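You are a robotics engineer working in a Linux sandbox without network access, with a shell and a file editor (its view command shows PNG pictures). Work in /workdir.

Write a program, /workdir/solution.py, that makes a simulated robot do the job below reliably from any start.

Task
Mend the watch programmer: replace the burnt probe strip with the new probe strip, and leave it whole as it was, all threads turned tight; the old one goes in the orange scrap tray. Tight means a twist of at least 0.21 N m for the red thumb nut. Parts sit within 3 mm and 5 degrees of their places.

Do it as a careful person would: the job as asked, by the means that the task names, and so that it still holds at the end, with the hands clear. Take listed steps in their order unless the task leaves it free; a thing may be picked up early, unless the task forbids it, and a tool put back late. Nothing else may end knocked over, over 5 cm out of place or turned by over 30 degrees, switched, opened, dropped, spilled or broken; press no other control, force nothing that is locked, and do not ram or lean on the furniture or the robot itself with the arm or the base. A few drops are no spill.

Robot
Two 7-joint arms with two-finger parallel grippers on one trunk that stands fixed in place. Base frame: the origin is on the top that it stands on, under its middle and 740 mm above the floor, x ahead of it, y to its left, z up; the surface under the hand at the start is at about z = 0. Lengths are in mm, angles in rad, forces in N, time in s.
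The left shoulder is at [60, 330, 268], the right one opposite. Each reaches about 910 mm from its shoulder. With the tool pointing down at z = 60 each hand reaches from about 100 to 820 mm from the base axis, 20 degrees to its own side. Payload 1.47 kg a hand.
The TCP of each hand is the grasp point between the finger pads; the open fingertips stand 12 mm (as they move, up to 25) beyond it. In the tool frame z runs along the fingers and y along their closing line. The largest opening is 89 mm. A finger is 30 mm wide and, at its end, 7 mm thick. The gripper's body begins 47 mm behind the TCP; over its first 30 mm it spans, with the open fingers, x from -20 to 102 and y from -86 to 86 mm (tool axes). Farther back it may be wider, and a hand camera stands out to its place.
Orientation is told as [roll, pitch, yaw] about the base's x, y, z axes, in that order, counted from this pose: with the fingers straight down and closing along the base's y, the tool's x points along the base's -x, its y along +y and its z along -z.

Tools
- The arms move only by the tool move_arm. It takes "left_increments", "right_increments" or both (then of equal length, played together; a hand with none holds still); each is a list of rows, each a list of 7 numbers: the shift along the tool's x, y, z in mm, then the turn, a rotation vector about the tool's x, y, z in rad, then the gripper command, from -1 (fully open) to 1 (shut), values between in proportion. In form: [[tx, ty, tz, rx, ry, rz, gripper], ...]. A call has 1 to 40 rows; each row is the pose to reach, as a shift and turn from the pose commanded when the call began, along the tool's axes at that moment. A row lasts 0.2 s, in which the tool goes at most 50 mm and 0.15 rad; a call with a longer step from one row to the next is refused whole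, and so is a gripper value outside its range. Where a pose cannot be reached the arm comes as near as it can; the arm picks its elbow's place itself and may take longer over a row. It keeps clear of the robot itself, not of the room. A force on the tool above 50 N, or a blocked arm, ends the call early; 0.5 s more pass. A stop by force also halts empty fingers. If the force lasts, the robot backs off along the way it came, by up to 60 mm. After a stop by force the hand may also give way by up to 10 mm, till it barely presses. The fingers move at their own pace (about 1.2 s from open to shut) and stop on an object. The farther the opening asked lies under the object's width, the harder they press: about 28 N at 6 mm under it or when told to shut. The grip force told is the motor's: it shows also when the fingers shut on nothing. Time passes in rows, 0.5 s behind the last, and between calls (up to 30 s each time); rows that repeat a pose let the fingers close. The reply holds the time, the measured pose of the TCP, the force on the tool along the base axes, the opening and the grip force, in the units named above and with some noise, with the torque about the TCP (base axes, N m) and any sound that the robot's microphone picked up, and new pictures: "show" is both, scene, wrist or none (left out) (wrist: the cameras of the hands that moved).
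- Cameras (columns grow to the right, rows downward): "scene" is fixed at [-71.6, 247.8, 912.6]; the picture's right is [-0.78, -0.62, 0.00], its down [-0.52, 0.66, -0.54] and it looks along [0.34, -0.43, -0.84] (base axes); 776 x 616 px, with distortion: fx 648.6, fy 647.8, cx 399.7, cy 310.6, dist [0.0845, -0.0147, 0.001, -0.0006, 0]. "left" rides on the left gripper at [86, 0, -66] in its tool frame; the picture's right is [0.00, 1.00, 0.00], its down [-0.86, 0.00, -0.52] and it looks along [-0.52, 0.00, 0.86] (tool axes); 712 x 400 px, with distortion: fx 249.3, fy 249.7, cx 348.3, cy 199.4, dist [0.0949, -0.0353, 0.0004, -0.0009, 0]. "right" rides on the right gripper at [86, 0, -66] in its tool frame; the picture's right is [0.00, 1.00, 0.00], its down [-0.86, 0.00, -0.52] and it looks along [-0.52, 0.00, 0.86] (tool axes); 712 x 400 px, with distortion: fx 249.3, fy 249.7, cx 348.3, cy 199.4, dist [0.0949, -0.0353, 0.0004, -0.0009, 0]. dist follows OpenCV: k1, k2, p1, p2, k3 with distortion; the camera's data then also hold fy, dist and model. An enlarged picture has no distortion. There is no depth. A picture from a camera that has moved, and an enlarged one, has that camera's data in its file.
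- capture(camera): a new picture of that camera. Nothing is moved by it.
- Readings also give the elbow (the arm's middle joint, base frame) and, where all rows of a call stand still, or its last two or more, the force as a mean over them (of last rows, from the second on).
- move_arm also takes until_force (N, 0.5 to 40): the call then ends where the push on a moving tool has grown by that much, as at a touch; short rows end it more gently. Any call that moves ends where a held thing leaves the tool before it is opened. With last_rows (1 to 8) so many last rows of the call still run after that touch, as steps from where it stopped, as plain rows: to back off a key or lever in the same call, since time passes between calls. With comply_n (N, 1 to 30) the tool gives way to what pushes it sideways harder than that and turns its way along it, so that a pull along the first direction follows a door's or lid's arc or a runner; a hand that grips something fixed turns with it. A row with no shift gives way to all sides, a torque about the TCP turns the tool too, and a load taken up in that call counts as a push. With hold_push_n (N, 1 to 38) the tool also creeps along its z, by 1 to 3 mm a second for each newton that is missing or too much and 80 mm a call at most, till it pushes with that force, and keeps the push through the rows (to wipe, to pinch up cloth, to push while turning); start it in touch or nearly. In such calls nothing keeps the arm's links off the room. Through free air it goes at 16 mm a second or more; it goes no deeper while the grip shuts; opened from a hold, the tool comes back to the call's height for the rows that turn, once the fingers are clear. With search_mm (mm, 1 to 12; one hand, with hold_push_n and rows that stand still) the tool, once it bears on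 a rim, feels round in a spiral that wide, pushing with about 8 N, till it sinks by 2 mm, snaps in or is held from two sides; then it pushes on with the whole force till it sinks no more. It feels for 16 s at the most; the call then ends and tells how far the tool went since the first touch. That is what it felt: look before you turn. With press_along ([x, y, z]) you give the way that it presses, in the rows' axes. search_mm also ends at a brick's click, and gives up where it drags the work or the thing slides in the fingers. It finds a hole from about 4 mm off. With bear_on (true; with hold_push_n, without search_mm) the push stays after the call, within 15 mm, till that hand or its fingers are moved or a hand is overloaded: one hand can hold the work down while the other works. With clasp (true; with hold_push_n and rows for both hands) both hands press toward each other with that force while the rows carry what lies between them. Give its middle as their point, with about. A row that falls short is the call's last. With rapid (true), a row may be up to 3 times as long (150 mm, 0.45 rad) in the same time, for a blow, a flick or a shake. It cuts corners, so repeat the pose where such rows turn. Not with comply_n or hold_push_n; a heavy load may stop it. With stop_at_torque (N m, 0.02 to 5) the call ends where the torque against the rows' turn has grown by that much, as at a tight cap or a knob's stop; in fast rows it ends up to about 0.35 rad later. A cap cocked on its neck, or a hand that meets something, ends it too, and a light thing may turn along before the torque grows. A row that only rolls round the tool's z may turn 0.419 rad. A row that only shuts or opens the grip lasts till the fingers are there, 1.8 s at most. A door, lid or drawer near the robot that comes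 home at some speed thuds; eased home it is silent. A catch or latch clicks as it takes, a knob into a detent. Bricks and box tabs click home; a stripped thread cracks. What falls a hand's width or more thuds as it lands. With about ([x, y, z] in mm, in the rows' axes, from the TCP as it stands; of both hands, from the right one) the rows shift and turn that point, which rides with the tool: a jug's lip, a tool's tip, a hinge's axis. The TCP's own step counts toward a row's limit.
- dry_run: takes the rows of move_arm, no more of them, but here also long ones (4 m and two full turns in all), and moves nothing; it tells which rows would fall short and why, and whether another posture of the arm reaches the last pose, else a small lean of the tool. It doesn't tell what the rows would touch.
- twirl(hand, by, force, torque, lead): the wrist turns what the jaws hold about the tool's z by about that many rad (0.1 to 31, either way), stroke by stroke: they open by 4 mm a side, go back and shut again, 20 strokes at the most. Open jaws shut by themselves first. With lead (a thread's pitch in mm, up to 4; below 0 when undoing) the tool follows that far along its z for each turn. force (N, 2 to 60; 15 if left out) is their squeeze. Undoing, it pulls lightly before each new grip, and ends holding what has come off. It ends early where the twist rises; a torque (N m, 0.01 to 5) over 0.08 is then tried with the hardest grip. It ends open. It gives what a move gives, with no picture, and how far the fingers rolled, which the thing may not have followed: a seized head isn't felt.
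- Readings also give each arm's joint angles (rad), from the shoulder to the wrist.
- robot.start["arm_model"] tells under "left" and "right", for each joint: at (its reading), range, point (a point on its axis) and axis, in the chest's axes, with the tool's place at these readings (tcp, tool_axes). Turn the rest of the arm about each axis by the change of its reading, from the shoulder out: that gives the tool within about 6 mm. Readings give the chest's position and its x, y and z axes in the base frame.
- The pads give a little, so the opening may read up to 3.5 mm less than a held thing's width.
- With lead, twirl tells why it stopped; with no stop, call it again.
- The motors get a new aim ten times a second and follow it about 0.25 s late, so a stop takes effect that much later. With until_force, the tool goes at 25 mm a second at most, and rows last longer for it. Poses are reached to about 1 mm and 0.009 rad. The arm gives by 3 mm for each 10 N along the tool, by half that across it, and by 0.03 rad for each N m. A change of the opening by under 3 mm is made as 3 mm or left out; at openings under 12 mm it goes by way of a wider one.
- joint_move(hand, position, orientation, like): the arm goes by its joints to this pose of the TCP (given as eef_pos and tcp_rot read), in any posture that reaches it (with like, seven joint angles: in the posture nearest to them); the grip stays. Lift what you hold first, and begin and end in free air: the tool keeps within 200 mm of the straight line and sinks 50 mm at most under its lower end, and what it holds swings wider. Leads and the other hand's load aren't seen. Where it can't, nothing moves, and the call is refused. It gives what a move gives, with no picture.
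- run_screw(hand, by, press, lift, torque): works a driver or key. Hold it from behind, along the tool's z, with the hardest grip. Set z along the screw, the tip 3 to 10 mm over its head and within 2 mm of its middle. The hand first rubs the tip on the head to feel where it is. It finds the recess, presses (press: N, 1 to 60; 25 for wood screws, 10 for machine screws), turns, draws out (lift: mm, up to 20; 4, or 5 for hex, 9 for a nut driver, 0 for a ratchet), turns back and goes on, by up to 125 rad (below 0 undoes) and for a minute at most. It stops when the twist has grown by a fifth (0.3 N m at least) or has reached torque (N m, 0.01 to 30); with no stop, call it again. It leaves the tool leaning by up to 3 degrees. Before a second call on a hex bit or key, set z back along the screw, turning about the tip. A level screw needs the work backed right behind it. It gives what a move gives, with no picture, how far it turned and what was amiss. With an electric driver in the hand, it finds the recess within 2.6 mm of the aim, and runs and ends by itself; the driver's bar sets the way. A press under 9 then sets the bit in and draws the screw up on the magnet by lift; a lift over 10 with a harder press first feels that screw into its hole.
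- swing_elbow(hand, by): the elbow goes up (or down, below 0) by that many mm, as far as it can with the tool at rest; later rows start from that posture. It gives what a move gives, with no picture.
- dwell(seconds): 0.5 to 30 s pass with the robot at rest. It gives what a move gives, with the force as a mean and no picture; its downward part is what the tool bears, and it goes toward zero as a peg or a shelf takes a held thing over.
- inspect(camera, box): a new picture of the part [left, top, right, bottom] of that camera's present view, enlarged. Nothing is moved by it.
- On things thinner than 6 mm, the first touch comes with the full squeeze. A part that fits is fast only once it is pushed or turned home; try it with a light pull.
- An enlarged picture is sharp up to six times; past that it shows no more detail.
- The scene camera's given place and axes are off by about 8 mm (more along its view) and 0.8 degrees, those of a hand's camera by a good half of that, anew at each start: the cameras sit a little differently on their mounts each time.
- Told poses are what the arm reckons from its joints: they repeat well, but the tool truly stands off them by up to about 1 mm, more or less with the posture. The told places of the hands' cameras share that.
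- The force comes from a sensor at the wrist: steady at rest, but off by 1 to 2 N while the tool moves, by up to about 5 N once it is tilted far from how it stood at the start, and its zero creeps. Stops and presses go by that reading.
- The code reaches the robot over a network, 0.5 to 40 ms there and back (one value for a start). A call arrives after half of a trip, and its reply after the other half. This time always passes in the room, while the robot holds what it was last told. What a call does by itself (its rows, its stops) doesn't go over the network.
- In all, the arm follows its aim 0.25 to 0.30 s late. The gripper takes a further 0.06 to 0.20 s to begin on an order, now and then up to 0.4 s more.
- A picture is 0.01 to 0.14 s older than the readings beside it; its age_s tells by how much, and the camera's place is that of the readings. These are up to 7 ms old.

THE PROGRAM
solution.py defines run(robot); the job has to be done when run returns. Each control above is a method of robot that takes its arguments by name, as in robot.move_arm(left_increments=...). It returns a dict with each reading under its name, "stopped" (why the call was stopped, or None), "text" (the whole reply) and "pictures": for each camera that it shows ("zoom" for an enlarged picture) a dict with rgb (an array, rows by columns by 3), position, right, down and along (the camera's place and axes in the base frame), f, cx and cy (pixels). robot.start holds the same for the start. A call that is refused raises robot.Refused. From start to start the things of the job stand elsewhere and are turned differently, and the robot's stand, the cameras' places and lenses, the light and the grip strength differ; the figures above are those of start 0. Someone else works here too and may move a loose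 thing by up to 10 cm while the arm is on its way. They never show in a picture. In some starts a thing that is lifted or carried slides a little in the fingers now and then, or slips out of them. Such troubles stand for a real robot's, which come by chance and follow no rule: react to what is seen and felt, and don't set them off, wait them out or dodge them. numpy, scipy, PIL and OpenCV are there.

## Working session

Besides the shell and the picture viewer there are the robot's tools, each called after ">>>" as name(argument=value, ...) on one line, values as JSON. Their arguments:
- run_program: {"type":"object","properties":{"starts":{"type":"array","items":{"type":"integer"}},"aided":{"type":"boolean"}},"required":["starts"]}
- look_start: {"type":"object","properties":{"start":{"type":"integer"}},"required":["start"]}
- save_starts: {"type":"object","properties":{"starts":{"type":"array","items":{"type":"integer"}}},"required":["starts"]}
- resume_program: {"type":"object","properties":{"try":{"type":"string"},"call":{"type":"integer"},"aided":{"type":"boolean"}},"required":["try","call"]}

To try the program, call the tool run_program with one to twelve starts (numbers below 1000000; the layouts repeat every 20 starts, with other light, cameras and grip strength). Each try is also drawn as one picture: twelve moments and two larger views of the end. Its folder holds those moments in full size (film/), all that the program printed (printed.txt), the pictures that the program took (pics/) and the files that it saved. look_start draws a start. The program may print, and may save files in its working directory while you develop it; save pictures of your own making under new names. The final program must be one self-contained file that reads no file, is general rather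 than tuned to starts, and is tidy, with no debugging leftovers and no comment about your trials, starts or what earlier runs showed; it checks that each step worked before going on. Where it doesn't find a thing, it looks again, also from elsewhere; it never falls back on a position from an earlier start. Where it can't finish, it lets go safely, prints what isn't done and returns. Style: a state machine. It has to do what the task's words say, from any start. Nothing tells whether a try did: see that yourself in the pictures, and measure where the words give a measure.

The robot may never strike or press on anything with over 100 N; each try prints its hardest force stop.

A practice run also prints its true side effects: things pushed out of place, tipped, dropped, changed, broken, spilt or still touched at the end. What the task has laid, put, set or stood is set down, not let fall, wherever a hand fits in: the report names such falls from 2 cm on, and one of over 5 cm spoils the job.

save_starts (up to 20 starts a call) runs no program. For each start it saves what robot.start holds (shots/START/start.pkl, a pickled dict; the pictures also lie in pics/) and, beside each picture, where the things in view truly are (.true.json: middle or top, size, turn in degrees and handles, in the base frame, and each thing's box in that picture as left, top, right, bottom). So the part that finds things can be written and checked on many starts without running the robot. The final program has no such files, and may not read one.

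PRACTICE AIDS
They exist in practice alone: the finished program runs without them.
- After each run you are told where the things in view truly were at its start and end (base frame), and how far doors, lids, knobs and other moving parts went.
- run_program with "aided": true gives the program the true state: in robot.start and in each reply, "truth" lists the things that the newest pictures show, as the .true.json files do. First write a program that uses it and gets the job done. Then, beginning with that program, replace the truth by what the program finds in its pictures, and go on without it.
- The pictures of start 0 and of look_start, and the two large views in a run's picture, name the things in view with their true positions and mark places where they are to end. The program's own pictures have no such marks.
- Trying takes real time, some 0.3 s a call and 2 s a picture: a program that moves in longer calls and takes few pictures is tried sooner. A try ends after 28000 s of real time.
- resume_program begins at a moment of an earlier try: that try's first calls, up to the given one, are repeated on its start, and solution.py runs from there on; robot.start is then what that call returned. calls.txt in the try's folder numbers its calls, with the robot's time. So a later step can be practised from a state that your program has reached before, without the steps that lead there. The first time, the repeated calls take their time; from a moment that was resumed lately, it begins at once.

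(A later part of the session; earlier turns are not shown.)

```bash
cd /workdir && cat src/45_parts.py src/47_seek.py
```

```text
# ---------------------------------------------------------------- the parts

GOOD_FIT, FAIR_FIT = 0.6, 0.52    # shares of a part's edges that have to show


def prism(length, width, radius, *levels):
    return np.vstack([rounded(length, width, radius, 0, z) for z in levels])


@dataclass
class Sketch:
    """A small part in two colours. Its layers are convex solids, each with how much it shows of both."""

    colours: tuple
    middle: float        # the height of its body's middle
    turns: tuple         # about its own axis, that make it look different
    from_above: list
    from_below: list

    def draw(self, view, pose, half):
        """Where it shows each colour, in a patch about its middle."""
        corner = view.project(apply(pose, self.middle * UP)) - half
        patch = np.zeros((2 * half + 1, 2 * half + 1, 2), np.uint8)
        for solid, shows in self.from_above if (inverse(pose) @ view.pose)[2, 3] > 0 else self.from_below:
            outline = cv2.convexHull(np.rint(16 * (view.project(apply(pose, solid)) - corner)).astype(np.int32))
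            cv2.fillConvexPoly(patch, outline, shows, cv2.LINE_8, 4)
        return np.moveaxis(patch, 2, 0).astype(np.float32)


KNOB, HUB, CASE = prism(27.6, 27.6, 13.8, 6.5, 19), prism(16, 16, 8, 0, 6.5), prism(33, 39, 8, 1, 10)
NUT_SKETCH = Sketch((dark_red, brass), 13.0, (0,), [(KNOB, (2, 0)), (prism(8, 8, 4, 19), (0, 0))],
                    [(KNOB, (2, 0)), (HUB, (0, 0)), (prism(16, 16, 8, 0), (0, 3)), (prism(7, 7, 3.5, 0), (0, 0))])
MODULE_SKETCH = Sketch((blue_or_black, black), 5.5, np.arange(4) * np.pi / 4,
                       [(CASE, (1, 0)), (prism(*DISPLAY, 11), (1, 1))], [(CASE, (1, 0))])


@dataclass(eq=False)
class Kind:
    """What a kind of part looks like and how it is held."""

    shape: Shape
    blot: Blot
    size: tuple          # length, width, height
    grip_height: float   # of the TCP above its foot
    grip_places: tuple   # of the TCP along it, toward the camera; the best one first
    symmetry: int        # how many ways round it fits
    entry: float         # how far above its seat it meets the studs or the brackets
    sketch: Sketch = None

    @property
    def is_small(self):
        return self.size[0] < WIDE_OPEN

    @property
    def squeeze(self):
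        """The opening for a full grip; not narrower, so that empty fingers catch nothing else."""
        return self.size[1] - 8

    def is_between(self, opening):
        """Whether fingers that have shut to this opening have the part."""
        return -4 < opening - self.size[1] < 2.5

    @property
    def box(self):
        length, width, height = self.size
        return np.array([-length / 2, -width / 2, 0]), np.array([length / 2, width / 2, height])

    @property
    def ends(self):
        return np.array([(end * (self.size[0] / 2 - 15), 0, 0) for end in (-1, 1)])

    @property
    def underside(self):
        length, width, _ = self.size
        return np.array([(x, y, 0) for x in np.linspace(-length / 2, length / 2, int(length / 20) + 2)
                         for y in (-width / 2, 0, width / 2)])

    def places_round(self, best):
        """All places along it where the fingers can take it, the nearest to the best one first."""
        return sorted((x for x in range(-100, 101, 20) if abs(x) < self.size[0] / 2 - 20), key=lambda x: abs(x - best))

    def breadth(self, lean):
        """What the fingers have to span when the part has tipped over by lean."""
        return self.size[2 if lean % np.pi and not self.is_small else 1]

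    def lie(self, lean):
        """The pose of a part that has tipped over by lean, in its stance: a frame in the middle of its lowest side.

        A small part tips about the stance's y, a long one about its length.
        """
        length, width, height = self.size
        if not self.is_small:
            return shift(z=(width if lean % np.pi else height) / 2) @ spin(x=lean) @ shift(z=-height / 2)
        middle, sine, cosine = self.sketch.middle, np.sin(lean), np.cos(lean)
        rise = max((length / 2 - 1) * sine + (height - middle) * abs(cosine), 8 * sine + middle * cosine)
        return shift(z=rise) @ spin(y=lean) @ shift(z=-middle)


NUT = Kind(nut_shape(), Blot(red, 16, 26, 26), (30, 30, 19), 28.0, (0,), 7, 16.0, NUT_SKETCH)
MODULE = Kind(module_shape(), Blot(blue_or_black, 8, 33, 39), (33, 39, 11), 27.5, (0,), 2, 4.0, MODULE_SKETCH)
BAR = Kind(bar_shape(), Blot(not_brown, 14, 256, 26), (256, 24, 18), 30.0, (0, 12, -12), 2, 27.2)
PLATE = Kind(plate_shape(), Blot(not_brown, 8, 256, 54), (256, 54, 19), 22.5, (0, 8, -8), 1, 53.0)
BARE_PLATE = replace(PLATE, shape=plate_shape(modules=False), size=(256, 54, 12))
STRIP = Kind(strip_shape(), Blot(green, 10, 190, 30), (190, 30, 20), 26.0, (0, 15, 30, 45, 60, -20, -40, -60), 2, 5.0)
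BURNT_STRIP = replace(STRIP, shape=strip_shape(probes=False))


class Place(enum.Enum):
    SEAT = "in its seat"
    TABLE = "on the table"
    TRAY = "in the scrap tray"


@dataclass(eq=False)
class Part:
    name: str
    kind: Kind
    seat: np.ndarray         # in the frame of its carrier, or else of the programmer
    place: Place = None      # None while it is in none of them
    carrier: "Part" = None
    pose: np.ndarray = None  # its stance, if it has tipped over; None while it rides on its carrier
    lean: float = 0.0        # how far it has tipped over
    twist: float = 0.0       # what a nut has been turned up to

    @property
    def opening(self):
        return self.kind.breadth(self.lean) + 22

    @property
    def needs_turning_over(self):
        return self.lean and not self.kind.is_small and self.kind is not BURNT_STRIP


@dataclass
class Step:
    part: Part
    place: Place
    twist: float = 0.0       # to turn a seated nut up to
    slack: float = 0.0       # the angle to turn it back by after that

    @property
    def done(self):
        return self.part.place is self.place and self.part.twist >= self.twist

    def __str__(self):
        return f"{self.part.name} " + (f"turned up to {self.twist} N m" if self.twist else self.place.value)


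def fit(kind, guess, views, spans, freedom):
    """The pose of a part near the guess by its edges, and the share of them that fits."""
    phases = np.linspace(-1, 1, 6, endpoint=False) * np.pi / 7 if kind is NUT else [0]
    fits = [refine(kind.shape, vote(kind.shape, guess @ spin(z=phase), views, spans), views, freedom)
            for phase in phases]
    return max(fits, key=lambda pair: pair[1])


def calibrate(views, guess, camera):
    """Find a camera's error from its views of the whole programmer. Gives that one's pose and the share that fits."""
    shape = whole_shape()
    seeds = []
    for view in views:
        rough = vote(shape, guess, [view], (27, 27, 21, 0, 0, 0.05), pitch=3)
        rough = vote(shape, rough, [view], (6, 6, 6, 0, 0, 0.025))
        seeds.append(refine(shape, rough, [view], (5, 5, 5, 0.015, 0.015, 0.02)))
    best = max(share for _, share in seeds)
    good = [k for k, (_, share) in enumerate(seeds) if share >= 0.85 * best]
    pose, _ = refine(shape, guess, [views[k] for k in good], (20, 20, 0, 0, 0, 0.05), (1, 1, 0.6), camera,
                     [seeds[k][0] for k in good])
    return refine(shape, pose, views, (3, 3, 0, 0, 0, 0.02), (1.5, 1, 0.6, 0.4, 0.4), camera)


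# ---------------------------------------------------------------- finding a part that has fallen

class Volume:
    """The space above a piece of the table, as a chart on many levels, but for what known boxes fill.

    clutter holds the boxes whose edges may be taken for those of the part.
    """

    CELL, RISE = 2.0, 4.0

    def __init__(self, centre, views, known, clutter, reach=230):
        self.chart = Chart.around(centre, reach, self.CELL)
        self.levels = np.arange(4, 140, self.RISE)
        self.views, self.known, self.clutter = views, known, grown(clutter, 4)
        self.open = [self.is_open(self.chart.points + level * UP) for level in self.levels]

    def is_open(self, points):
        return ~is_within(points, grown(self.known, 3))

    def agreed(self, picture_of, measure=lambda chart: chart, masks=()):
        """The mean over the views of a measure on their charts. It is strongest on the level that a thing is on."""
        looks = [(view, picture_of(view).astype(np.float32), view.clear(masks)) for view in self.views]
        layers = []
        for level, is_open in zip(self.levels, self.open):
            total = count = np.float32(0)
            for view, picture, clear in looks:
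                pixels = view.project(self.chart.points + level * UP)
                seen = view.sample(clear, pixels) > 0.99
                total, count = total + measure(view.sample(picture, pixels)) * seen, count + seen
            layers.append(total * is_open / np.maximum(count, 2))
        return np.dstack(layers)

    def is_strange(self, points):
        """Whether there is something at these points that is neither a known thing nor what lies under them."""
        looks = [view.sample(backdrop(view).astype(np.float32), view.project(points)[None])[0, view.sees(points)]
                 for view in self.views]
        return is_within(points, self.known).mean() < 0.25 and (np.concatenate(looks) < 0.5).sum() > 0.8 * len(points)

    def bars(self, edges, length, width):
        """The best places for two parallel edges so long and so far apart: poses midway between them."""
        piece, stride, pad = 32, 8, 14
        steps = np.arange(len(edges)) * self.CELL - len(edges) * self.CELL / 2
        grid = np.stack(np.meshgrid(steps, steps, [0.0], indexing="ij"), -1)[:, :, 0]
        middles = np.arange(piece - length, length - piece + 8, 2 * piece) / 2
        half, found = round(width / 2 / self.CELL), []
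        for yaw in np.arange(0, np.pi, 0.03):
            turned = flat(*self.chart.points.mean((0, 1)), yaw)
            along = -(self.chart.at(edges, apply(turned, grid)) * np.exp(-2j * yaw).astype(edges.dtype)).real
            pieces = ndimage.uniform_filter1d(along, int(piece / self.CELL), axis=0)[::int(stride / self.CELL)]
            left, right = np.roll(pieces, half, 1), np.roll(pieces, -half, 1)
            pairs = np.pad(np.minimum(left, right) + (left + right) / 2, ((pad, pad), (0, 0), (pad, pad)))
            for slope in np.linspace(-0.45, 0.45, 19):
                starts = pad + np.rint(np.outer(middles, (np.cos(slope) / stride, np.sin(slope) / self.RISE))).astype(int)
                scores = sum(pairs[i:i + len(pieces), :, k:k + len(self.levels)] for i, k in starts)
                i, j, k = np.unravel_index(scores.argmax(), scores.shape)
                found.append((scores[i, j, k], turned @ shift(steps[0] + i * stride, steps[j], self.levels[k]) @ spin(y=-slope)))
        return distinct(pose for _, pose in sorted(found, key=lambda pair: -pair[0])[:200])


DEBUG = False
def distinct(poses):
    """Those of these poses of a long thing that don't lie along an earlier one."""
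    kept = []
    for pose in poses:
        if all(np.abs(apply(inverse(other) @ pose, [(-60, 0, 0), (60, 0, 0)])[:, 1:]).max() > 8 for other in kept):
            kept.append(pose)
    return kept


def edge_field(chart):
    """A chart's steps in colour as complex numbers: up to 1 in size, at twice the angle of their direction."""
    gx, gy = np.gradient(chart, axis=(0, 1))
    doubled = ((gx + 1j * gy) ** 2).sum(2)
    return ndimage.gaussian_filter(doubled / (np.abs(doubled) + 60), 0.7).astype(np.complex64)


def seek_long(kind, volume, hint):
    """The ways that a long part may lie in the volume: the evidence for each, its stance and its lean."""
    views, (low, high) = volume.views, kind.shape.solids[0]
    _, width, thickness = high - low
    fields = [volume.agreed(lambda view: view.smooth, edge_field, masks) for masks in (volume.clutter, ())]
    guesses = [(hint, 0)]
    for view in views:
        view.blinds += grown(volume.known, -2)
    for leans, across, deep in (((0, np.pi), width, thickness), ((-np.pi / 2, np.pi / 2), thickness, width)):
        faces = distinct(face for edges in fields for face in volume.bars(edges, kind.size[0], across)[:3])
        for face, lean in itertools.product(faces, leans):
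            pose = face @ shift(z=-deep / 2) @ spin(x=lean) @ shift(*-(low + high) / 2)
            pose = vote(kind.shape, pose, views, (24, 3, 4.5, 0, 0.03, 0.02))
            guesses.append((vote(kind.shape, pose, views, (3, 3, 4.5, 0.5, 0, 0)), lean))
    spine = (low + high) / 2 + np.outer(np.linspace(-0.48, 0.48, 25), (kind.size[0], 0, 0))
    for guess, lean in guesses:
        pose, share = fit(kind, guess, views, (3, 3, 3, 0, 0, 0), (4, 3, 3, 0.1, 0.03, 0.03))
        scans = [scan for view in views if (scan := Scan(view, kind.shape, pose, 1.2)).count]
        points = sum(scan.count for scan in scans)
        if DEBUG: print("     ", round(share, 2), points, volume.is_strange(apply(pose, spine)), lean, apply(pose, (0, 0, kind.size[2] / 2)).round(), round(tilt(pose), 2))
        if share > FAIR_FIT and points > 120 and volume.is_strange(apply(pose, spine)):
            marks = sum((scan.fits(*scan.match(0.4))[~scan.lengthwise] - 0.35).sum() for scan in scans)
            yield 200 * (share - 0.4) + marks, pose @ inverse(kind.lie(lean)), lean


def seek_small(kind, volume):
    """How a small part lies where the volume has most of its colour: the evidence, its stance and its lean."""
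    sketch, half = kind.sketch, 32
    amount = ndimage.gaussian_filter(volume.agreed(kind.blot.colour), 9 / np.array([volume.CELL] * 2 + [volume.RISE]))
    amount /= 1 + np.linalg.norm(volume.chart.points - volume.chart.points.mean((0, 1)), axis=2)[..., None] / 300
    i, j, k = np.unravel_index(amount.argmax(), amount.shape)
    spot = volume.chart.points[i, j] + volume.levels[k] * UP
    places = spot + 1.5 * (np.indices((25, 25, 17)).reshape(3, -1).T - (12, 12, 10))
    places, looks, found = places[volume.is_open(places)], [], []
    for view in volume.views:
        middle, clear = view.project(spot), view.clear()
        if 0 < view.sample(clear, middle[None, None]).item():
            pictures = [(2 * colour(view).astype(np.float32) - 1) * clear for colour in sketch.colours]
            patches = [cv2.getRectSubPix(picture, (4 * half + 1,) * 2, middle.tolist()) for picture in pictures]
            pixel_area = (np.linalg.norm(view.pose[:3, 3] - spot) / view.focal[0]) ** 2
            looks.append((view, patches, (view.project(places) - middle + half)[None], pixel_area))
    if len(looks) < 2 or not len(places):
        return
    for lean, own in itertools.product(np.linspace(0, np.pi, 17), sketch.turns):
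        for yaw in np.linspace(0, 2 * np.pi, int(32 * np.sin(lean)) + 1, endpoint=False):
            pose, area = flat(*spot, yaw) @ spin(y=lean) @ spin(z=own) @ shift(z=-sketch.middle), 0
            for view, patches, pixels, pixel_area in looks:
                masks = sketch.draw(view, pose, half)
                matches = sum(cv2.matchTemplate(*pair, cv2.TM_CCORR) for pair in zip(patches, masks))
                area = area + view.sample(matches, pixels)[0] * pixel_area / len(looks)
            foot = places[area.argmax()] - apply(kind.lie(lean), sketch.middle * UP)
            found.append((area.max(), flat(*foot, yaw + own * np.cos(lean) * (np.sin(lean) < 0.5)), lean))
    area, stance, lean = max(found, key=lambda way: way[0])
    if DEBUG: print("     small", spot, round(area), stance[:3, 3], round(np.degrees(heading(stance))), round(lean, 2))
    if area > 500:
        if lean < 0.5:
            guess, spans = stance @ shift(z=15 * np.sin(lean)), (4.5, 4.5, 7.5, 0, 0, 0.4 * (kind is MODULE))
            pose, share = max((fit(kind, guess @ spin(z=own), volume.views, spans, (3, 3, 3, 0.1, 0.1, 0.1))
                               for own in sketch.turns), key=lambda pair: pair[1])
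            if DEBUG: print("     share", share)
            stance, lean = pose if share > GOOD_FIT else stance, 0
        yield area, stance, lean
```

```bash
cd /workdir && sed -n 1,460p src/70_job.py
```

```text
# ---------------------------------------------------------------- the job

TRANSIT = 350.0          # the TCP's height for moves over the leaflet
PARKED, LOOKOUTS = 620.0, (480.0, 580.0, 400.0)
TRAY_FLOOR = 4.0
HEAD_DOWN = 2.6          # a nut that leans more can be righted from any side
NEARLY_SHUT = 3.0
STUD_NECK = 16.0         # a stud's threaded end; below it the stud is thicker
IN_HAND = (0.3, 1, 3, 0.002, 0.03, 0.01)    # how far a part may shift and turn between the pads
TIGHT = 0.35             # N m; the job asks for 0.21
SETBACKS_A_STEP, PLANS_A_STEP = 7, 16
ALL_ROUND = (-2.1, -0.7, 0.7, 2.1)
NUT_SIDES = (np.arange(14) + 0.5) * np.pi / 7
NUT_IN_HAND = (1.5, 1.5, 1.0, 0.01, 0.01, 0.1)
PROBES = ([(0, 0), (1, 0), (-1, 0), (0, 1), (0, -1), (2, 0), (-2, 0)],
          [(0, 0), (1.2, 1.2), (-1.2, -1.2), (-1.2, 1.2), (1.2, -1.2), (0, 2), (0, -2)])


class State(enum.Enum):
    SURVEY = enum.auto()
    CALIBRATE = enum.auto()
    ALLOT = enum.auto()
    NEXT = enum.auto()
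    COUNT = enum.auto()
    PLAN = enum.auto()
    SIGHT = enum.auto()
    GRASP = enum.auto()
    PICK_UP = enum.auto()
    DRAG = enum.auto()
    TURN_OVER = enum.auto()
    UNSCREW = enum.auto()
    LIFT = enum.auto()
    CARRY = enum.auto()
    ENTER = enum.auto()
    CENTRE = enum.auto()
    LOWER = enum.auto()
    SCREW = enum.auto()
    TIGHTEN = enum.auto()
    RELEASE = enum.auto()
    VERIFY = enum.auto()
    RECOVER = enum.auto()
    FIND = enum.auto()
    SEARCH = enum.auto()
    INSPECT = enum.auto()
    WITHDRAW = enum.auto()
    END = enum.auto()


class Job:
    """The state machine. Each state is the method of its name, and gives the next state."""

    def __init__(self, robot):
        self.robot = robot
        self.arms = [Arm(robot, "left"), Arm(robot, "right")]
        first, second = (Part(f"{side} thumb nut", NUT, shift(x, 0, 84), Place.SEAT)
                         for side, x in (("left", -STUD_X), ("right", STUD_X)))
        self.bar = bar = Part("clamp bar", BAR, shift(z=66), Place.SEAT)
        self.plate = plate = Part("nest plate", PLATE, shift(z=47), Place.SEAT)
        burnt = Part("burnt probe strip", BURNT_STRIP, shift(z=35), Place.SEAT)
        self.new = Part("new probe strip", STRIP, shift(z=35), Place.TABLE)
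        self.modules = [Part(f"watch module {k}", MODULE, shift(x, 0, 8), Place.SEAT, plate)
                        for k, x in enumerate(NESTS_X, 1)]
        self.room = Room(self.arms, [first, second, bar, plate, burnt, self.new, *self.modules])
        self.steps = [Step(part, Place.TABLE) for part in (first, second, bar, plate)] + [Step(burnt, Place.TRAY)]
        self.steps += [Step(part, Place.SEAT) for part in (self.new, plate, bar, first, second)]
        # The bar rocks on the modules, so the nuts are drawn up in turns, with the bar level.
        self.steps += [Step(second, Place.SEAT, SEATED, slack=0.8), Step(first, Place.SEAT, SEATED),
                       Step(second, Place.SEAT, TIGHT), Step(first, Place.SEAT, TIGHT)]
        self.views = []
        self.device_for = {}     # the programmer's pose as each arm reckons it
        self.parked = set()
        self.lost = []           # parts that have to be looked for
        self.shaken = False      # whether something has fallen since the modules were last seen in their nests
        self.setbacks = self.plans = 0
        self.arm = self.part = self.target = None
        self.held = None         # the part's pose in the tool's frame
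        self.seen = None         # the same as the camera makes it out, which is a little off in height and pitch
        self.clarity = 0.0       # the share of its edges that the camera made out then
        self.goal = None         # the pose that it is to be brought to
        self.holding = False

    def run(self):
        state = State.SURVEY
        while state is not State.END:
            state = self.advance(state)

    def advance(self, state):
        try:
            return getattr(self, state.name.lower())()
        except (Setback, self.robot.Refused) as trouble:
            print(f"Setback in {state.name}: {trouble}")
            self.setbacks += 1
            if isinstance(trouble, Slipped) and self.holding:
                self.part.pose, self.holding, self.shaken = self.arm.pose @ self.held, False, True
                if self.part is self.plate:
                    self.plate.kind = BARE_PLATE
            return State.END if state is State.WITHDRAW or self.setbacks > 2 * SETBACKS_A_STEP else State.RECOVER

    # ------------------------------------------------------------ getting about

    @staticmethod
    def lookout(arm, z):
        """A pose high before the arm's base, with the camera looking down on the table."""
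        return downward(*arm.base, z, 0) @ shift(x=210) @ spin(y=0.4)

    def above(self, arm, pose):
        """The pose at the height for long moves that lies nearest to straight above this one."""
        spoke, reach = pose[:2, 3] - arm.base, apart(pose, arm.base)
        poses = np.array([downward(*(arm.base + spoke * np.clip(reach, least, 560) / reach), TRANSIT, heading(pose))
                          for least in range(200, 440, 40)])
        return poses[self.room.cramp(arm, poses).argmin()]

    def park(self, arm):
        if arm not in self.parked:
            if arm.aim[2, 3] < TRANSIT - 5:
                clear = at_height(arm.aim, max(arm.aim[2, 3], 200))
                with contextlib.suppress(OutOfReach):
                    arm.follow(line(arm.aim, clear) + line(clear, self.above(arm, arm.aim)))
            arm.jump(self.lookout(arm, PARKED))
            self.parked.add(arm)

    def travel(self, goal):
        """Bring the working hand to a pose in free air, with the other arm out of the way."""
        self.park(self.room.other(self.arm))
        if self.arm.is_wound_up and not self.holding:
            self.park(self.arm)
        self.steer(self.arm, goal)

    def steer(self, arm, goal):
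        if arm in self.parked:
            self.parked.remove(arm)
            arm.jump(self.above(arm, goal))
        load, balls = self.part if self.holding and arm is self.arm else None, hand_balls(arm.opening)
        if load:
            balls = np.vstack([balls, load_balls(load.kind, self.held)])
        way = self.room.route(arm, arm.aim, goal, balls, load)
        if way is None:
            arm.beyond.append(goal)
            raise OutOfReach(f"the {arm.side} hand has no clear way")
        legs = zip([arm.aim] + way[1], way[1])
        arm.venture([pose for leg in legs for pose in line(*leg, 30 if load else 45, 0.145)] + [goal])

    def easiest(self, poses, reluctance=0.7):
        """Of these poses in free air the one that suits the working arm best, the earlier the better; or None."""
        cost = self.room.strain(self.arm, np.array(poses), self.arm.opening, self.room.fixtures())
        cost += reluctance * np.arange(len(poses))
        return poses[cost.argmin()] if np.isfinite(cost.min()) else None

    def overview(self, z):
        """Pictures of the whole table from both hands at this height: of its front part and of its back part."""
        views = []
        for arm in sorted(self.arms, key=lambda each: each is not self.arm):
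            self.park(arm)
        for arm in self.arms:
            arm.jump(self.lookout(arm, z))
            for pitch in (0, 0.28):
                arm.glide(arm.aim @ spin(y=pitch), rest=1)
                views.append(arm.look())
                if arm.camera.table is None:
                    arm.camera.table = table_colour(views[-1])
            arm.jump(self.lookout(arm, PARKED))
        return views

    def views_from(self, choices):
        """The working hand's views, each from the easiest of some poses, as far as it reaches them."""
        views = []
        for poses in choices:
            if (pose := self.easiest(poses)) is not None:
                with contextlib.suppress(OutOfReach):
                    self.travel(pose)
                    views.append(self.arm.look())
        return views

    def views_round(self, centre, rolls):
        """Views of a place from above, one for each roll."""
        azimuths = self.arm.bearing(centre) + np.array(rolls)
        return self.views_from([downward(*centre[:2, 3], z, azimuth) @ shift(x) for x in (60, 30, 0, -30)]
                               for azimuth, z in zip(azimuths, itertools.cycle((230, 190))))

    def views_close(self):
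        """Views straight down on the nuts, from where the hand will be when it brings the long parts."""
        ends = [self.room.device @ spin(z=side) for side in (0, np.pi)]
        poses = [downward(*(end @ shift(x=40))[:2, 3], 135, heading(end)) for end in ends]
        return self.views_from([pose] for pose in sorted(poses, key=self.arm.roll, reverse=True))

    # ------------------------------------------------------------ getting to know the table

    def survey(self):
        """Find the programmer, the leaflet, the tray and the new strip."""
        room, self.views = self.room, []
        for z in LOOKOUTS:
            self.views += self.overview(z)
            score, device = NUT_PAIR.find(self.views, room.chart)
            room.device = device if inverse(device)[1, 3] < 0 else device @ spin(z=np.pi)
            if min(score, self.find_surroundings()) > 0.35:
                return State.CALIBRATE
        raise Setback("not all things of the job are in sight")

    def find_surroundings(self):
        room = self.room
        leaflet_score, room.leaflet = find_leaflet(self.views, room.device)
        tray_score, room.tray = find_tray(self.views, room.chart)
        strip_score, self.new.pose = STRIP.blot.find(self.views, room.chart, blinds=room.blinds(self.new))
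        room.map_table(self.views)
        return min(leaflet_score, tray_score, strip_score)

    def calibrate(self):
        """Each hand looks at the programmer from all round, to learn how its camera sits and where the studs are."""
        room = self.room
        for self.arm in [arm for arm in self.arms if arm not in self.device_for]:
            views = self.views_round(room.device, np.array(ALL_ROUND) + 0.15 * self.setbacks)
            if len(views) < 2:
                raise Setback(f"the {self.arm.side} hand can't look at the programmer")
            self.arm.camera.error = np.zeros(6)
            pose, share = calibrate(views, room.device, self.arm.camera)
            if share < 0.5:
                raise Setback(f"the {self.arm.side} camera doesn't make out the programmer")
            room.device = pose
            self.device_for[self.arm], _ = refine(whole_shape(), pose, views + 2 * self.views_close(),
                                                  (3, 3, 0, 0, 0, 0.02), camera=self.arm.camera)
            print("   near", self.arm.camera.error[:3], (1000 * self.arm.camera.error[3:]).round(), self.device_for[self.arm][:2, 3], heading(self.device_for[self.arm]))
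        self.find_surroundings()
        for part in room.parts:
            if part.place is Place.SEAT and not part.carrier:
                part.pose = room.device @ part.seat
        return State.ALLOT

    def allot(self):
        """Keep the nearest free places on the table for the long parts."""
        for self.part in (self.plate, self.bar):
            if self.choose_grip(Place.TABLE):
                self.room.taken.append((self.part, (self.goal, *self.part.kind.box, 8)))
        return State.NEXT

    # ------------------------------------------------------------ planning a step

    def next(self):
        """Take up the first step that is not done."""
        while self.steps and self.steps[0].done:
            print(f"Done: {self.steps.pop(0)}.")
            self.setbacks = self.plans = 0
        if not self.steps:
            return State.INSPECT
        self.part = self.lost[0] if self.lost else self.steps[0].part
        if self.lost:
            return State.FIND
        if self.shaken and self.bar.place is Place.TABLE and self.part.place and not self.part.carrier:
            return State.COUNT
        return State.PLAN if self.plans < PLANS_A_STEP else State.WITHDRAW

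    def count(self):
        """See whether the modules lie in their nests. Those that don't go back there by way of the table."""
        self.part = plate = self.plate
        views = self.survey_near(plate.pose)
        pose, share = fit(BARE_PLATE, self.pose_for(self.arm), views, (3, 3, 0, 0, 0, 0.02), (2, 2, 0, 0, 0, 0.02))
        if share < FAIR_FIT:
            raise Setback(f"the {plate.name} isn't where it was")
        for module in self.modules:
            module.pose = pose @ module.seat
            seen, share = fit(MODULE, module.pose, views, (1.5, 1.5, 0, 0, 0, 0), (2, 2, 2, 0.1, 0.1, 0.1))
            off = inverse(module.pose) @ seen
            print("   nest %.2f" % share, off[:3, 3], rotvec(off[:3, :3]))
            if share < FAIR_FIT or np.abs(off[:3, 3]).max() > 2.2 or np.linalg.norm(rotvec(off[:3, :3])) > 0.08:
                module.place = None
                self.lost.append(module)
        self.steps[:0] = [Step(module, place) for place in (Place.TABLE, Place.SEAT) for module in self.lost]
        plate.pose, plate.kind, self.shaken = pose, BARE_PLATE if self.lost else PLATE, bool(self.lost)
        for module in () if self.lost else self.modules:
            module.pose = None
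        return State.NEXT

    def seat_for(self, arm):
        return (self.part.carrier.pose if self.part.carrier else self.device_for[arm]) @ self.part.seat

    def pose_for(self, arm):
        return self.seat_for(arm) if self.part.place is Place.SEAT else self.part.pose

    def on_stud(self, pose):
        return self.part.kind is NUT and not self.part.lean and apart(pose, self.room.device @ self.part.seat) < 4

    def is_askew(self):
        """Whether the part lies as it fell, in none of its places."""
        return self.part.place is None and not self.on_stud(self.part.pose)

    def sense(self):
        """Which way the present step turns a nut that is on its stud."""
        return DO_UP if self.steps[0].twist and self.part.place is Place.SEAT else UNDO

    def stroke_window(self, arm):
        """The middle of the best range of rolls for turning the nut on its stud, and what it costs."""
        middles, seat = np.linspace(-0.8, 0.8, 9), self.seat_for(arm)
        costs = [self.room.strain(arm, np.array([self.at_stud(arm, seat, middle + roll)
                                                 for roll in np.linspace(-STROKE / 2, STROKE / 2, 9)]),
                                  self.part.opening, self.room.fixtures()).max() for middle in middles]
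        return middles[np.argmin(costs)], min(costs)

    @staticmethod
    def at_stud(arm, nut, roll):
        return downward(*nut[:2, 3], nut[2, 3] + NUT.grip_height, arm.bearing(nut) + roll)

    def grips(self, arm):
        """The ways to hold the part: its pose in the tool's frame, and what that way costs."""
        pose = self.pose_for(arm)
        if self.on_stud(pose):
            roll, cost = self.stroke_window(arm)
            return [(inverse(self.at_stud(arm, pose, roll - self.sense() * STROKE / 2)) @ pose, cost)]
        ways = self.tipped_grips(arm) if self.part.lean else self.upright_grips()
        place = self.room.place_under(pose)
        at = None if place is Place.SEAT and self.part.place is not Place.SEAT else place
        obstacles = self.room.fixtures() + self.room.things(self.part, at)
        strains = self.room.strain(arm, np.array([pose @ way for way, _ in ways]), self.part.opening, obstacles)
        return [(inverse(way), cost + strain) for (way, cost), strain in zip(ways, strains)]

    def upright_grips(self):
        """The tool's poses on a part that stands on its foot, each with its cost."""
        kind = self.part.kind
        places = kind.places_round(0) if self.is_askew() and not kind.is_small else kind.grip_places
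        return [(downward(0, 0, kind.grip_height, side) @ shift(x), 0.4 * rank)
                for side in (NUT_SIDES if kind is NUT else (0, np.pi)) for rank, x in enumerate(places)]

    def tipped_grips(self, arm):
        """The same for a part that has tipped over. Best are the grips with which it can be righted."""
        kind, lean = self.part.kind, self.part.lean
        if kind.is_small:
            sides = [0] if lean < HEAD_DOWN else NUT_SIDES if kind is NUT else np.arange(4) * np.pi / 2
            plain = itertools.product(np.arange(24) * np.pi / 12, (0, 7, -7))
            return ([(spin(z=side) @ pitched(PITCH_RANGE[0]), 0) for side in sides]
                    + [(spin(z=side) @ shift(x) @ pitched(0), 5 + abs(x)) for side, x in plain])
        height = max(apply(kind.lie(lean), kind.size[2] / 2 * UP)[2] + OVERHAND, 26)
        faces_away = {side: arm.mirror * np.sin(lean) * np.cos(side) > 0.5 for side in (0, np.pi)}
        return [(downward(0, 0, height, side) @ shift(x), 0.4 * rank + 4 * faces_away[side])
                for side in faces_away for rank, x in enumerate(kind.places_round(HANDS_APART / 2))]

    def goals(self, arm, held, start, target):
        """Poses of the part at the target, and what each costs the arm with the part held like this."""
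        room, kind = self.room, self.part.kind
        if target is Place.TABLE:
            poses, costs = room.parking(arm, self.part, held, start)
            return [(poses[k], costs[k]) for k in np.argsort(costs)[:40:4]]
        home = raised(room.tray, TRAY_FLOOR) if target is Place.TRAY else self.seat_for(arm)
        if kind is NUT:
            roll, cost = self.stroke_window(arm)
            return [(flat(*home[:3, 3], heading(self.at_stud(arm, home, roll + STROKE / 2) @ held)), cost)]
        poses = [home @ spin(z=2 * np.pi * k / kind.symmetry) for k in range(kind.symmetry)]
        obstacles = room.fixtures() + room.things(self.part, target)
        return list(zip(poses, room.strain(arm, np.array(poses) @ inverse(held), self.part.opening, obstacles)))

    def choose(self, grips, target):
        """Settle on the one of these grips (arm, held, cost, tool pose) that has the best way to the target."""
        part, best = self.part, np.inf
        options = [(cost + more, arm, held, tool, goal) for arm, held, cost, tool in grips
                   for goal, more in self.goals(arm, held, tool, target) if np.isfinite(more)]
        for cost, arm, held, tool, goal in sorted(options, key=lambda option: option[0]):
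            balls = np.vstack([hand_balls(part.kind.size[1]), load_balls(part.kind, held)])
            if cost < best and (way := self.room.route(arm, tool, goal @ inverse(held), balls, part)):
                if cost + way[0] < best:
                    best, self.arm, self.held, self.goal, self.target = cost + way[0], arm, held, goal, target
        return best < np.inf

    def choose_anew(self, target):
        """With the part in hand, settle on a goal at the target."""
        return self.choose([(self.arm, self.held, 0, self.arm.aim)], target)

    def choose_grip(self, target):
        """Settle on the arm, the grip and the goal at the target. Tells whether there are any."""
        grips = [(arm, held, cost + 0.3 * (arm is not self.arm), self.pose_for(arm) @ inverse(held))
                 for arm in self.arms for held, cost in self.grips(arm) if np.isfinite(cost)]
        grips.sort(key=lambda grip: grip[2])
        return self.choose(grips[:4] if target is Place.TABLE else grips, target)

    def plan(self):
        """A part goes by the table if it lies askew, or if no arm reaches both it and its place."""
        self.plans += 1
        target = Place.TABLE if self.is_askew() and self.steps[0].place is Place.SEAT else self.steps[0].place
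        if self.choose_grip(target) or self.choose_grip(Place.TABLE):
            return State.SIGHT
        if self.part.place is not Place.SEAT:
            return State.DRAG
        raise Setback(f"no hand can take the {self.part.name} to its place")

    # ------------------------------------------------------------ seeing the part

    def hover(self, tool):
        """Where the hand looks from at a part that it grips with this pose: if it can, so that it sees both ends."""
        kind = self.part.kind
        above = raised(downward(*tool[:3, 3], heading(tool)), 50 if kind.is_small else 95)
        best = self.easiest([above @ shift(max(kind.size[0] / 2 - 96 + self.held[0, 3], 0)), above], reluctance=5)
        return above if best is None else best

    def look_twice(self):
        """The hand's view from where it is, and one from a step aside, which gives depth."""
        arm = self.arm
        views = [arm.look()]
        aside = self.easiest([arm.aim @ shift(*step) for step in ((0, 60, -10), (0, -60, -10), (-50, 0, -10))])
        if aside is not None:
            arm.glide(aside, rest=1)
            views.append(arm.look())
        return views

    def locate(self, views, guess, reach=0):
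        """The part near the guess in a hand's views, or within reach of it by its colour; None if it isn't there.

        One view can't tell how high the part lies, so it is taken to lie as high as the guess.
        """
        kind, room, guesses, depth = self.part.kind, self.room, [guess], len(views) > 1
        if reach:
            score, spot = kind.blot.find(views, Chart.around(guess, reach + kind.size[0] / 2),
                                         blinds=room.blinds(self.part, Place.TRAY))
            if score > 0.3 and (apart(spot, guess) > 10 or abs(spot[:3, 0] @ guess[:3, 1]) > 0.06):
                guesses.append(levelled(facing_like(spot, guess), TRAY_FLOOR * (room.place_under(spot) is Place.TRAY)))
        fits = []
        for each in guesses:
            if self.on_stud(each):
                spans, freedom = (1.5, 1.5, 3 * depth, 0, 0, 0), (0.7, 0.7, 3 * depth, 0, 0, 0.1)
            elif each[2, 3] > TRAY_FLOOR + 2:
                spans = (3, 3, 4.5 * depth, 0, 0.035 * depth, 0.012)
                freedom = (2, 2, 3 * depth, 0.02 * depth, 0.02 * depth, 0.02)
            else:
                spans, freedom = (12, 7.5, 0, 0, 0, 0.06 * (kind is not NUT)), (3, 3, 0, 0, 0, 0.1)
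            fits.append(fit(kind, each, views, spans, freedom))
        pose, share = max(fits, key=lambda pair: pair[1])
        return pose if share > GOOD_FIT else None

    def note(self, pose):
        """Keep the part's pose, and the place that it is in with that pose."""
        part, room = self.part, self.room
        place, feet = room.place_under(pose), apply(pose, part.kind.underside)
        floor = TRAY_FLOOR * (place is Place.TRAY)
        is_flat = feet[:, 2].max() < floor + 6 and tilt(pose) < 0.15
        off = apply(inverse(self.seat_for(self.arm)) @ pose, part.kind.ends)
        if place is Place.SEAT or np.abs(off.mean(0)).max() < 5:
            place = Place.SEAT
            print("   off", off.round(1).tolist())
            is_in = not part.lean and max(abs(off[:, 0].mean()), *np.abs(off[:, 1])) < 3 and off[:, 2].max() < 4
        elif place is Place.TRAY and self.steps[0].place is Place.TRAY:
            is_in = np.all(np.abs(apply(inverse(room.tray), feet)) < (120, 50, 25))
        else:
            is_in = is_flat and not part.lean
        part.pose, part.place = levelled(pose, floor) if is_flat else pose, place if is_in else None

    def sight(self):
        """Look at the part from above the planned grip."""
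        arm, part = self.arm, self.part
        guess = self.pose_for(arm)
        self.travel(self.hover(guess @ inverse(self.held)))
        if self.is_askew():
            return State.PICK_UP
        pose = self.locate([arm.look()], guess, 130 * (self.room.place_under(guess) is not Place.SEAT))
        if pose is None:
            raise Setback(f"the {part.name} isn't where it was")
        if self.on_stud(pose):
            pose = frame(pose[:3, 3], guess[:3, :3])
        self.note(pose)
        return State.NEXT if apart(pose, guess) > 12 or abs(wrap(heading(pose) - heading(guess))) > 0.2 else State.GRASP

    # ------------------------------------------------------------ taking it

    def approach(self):
```

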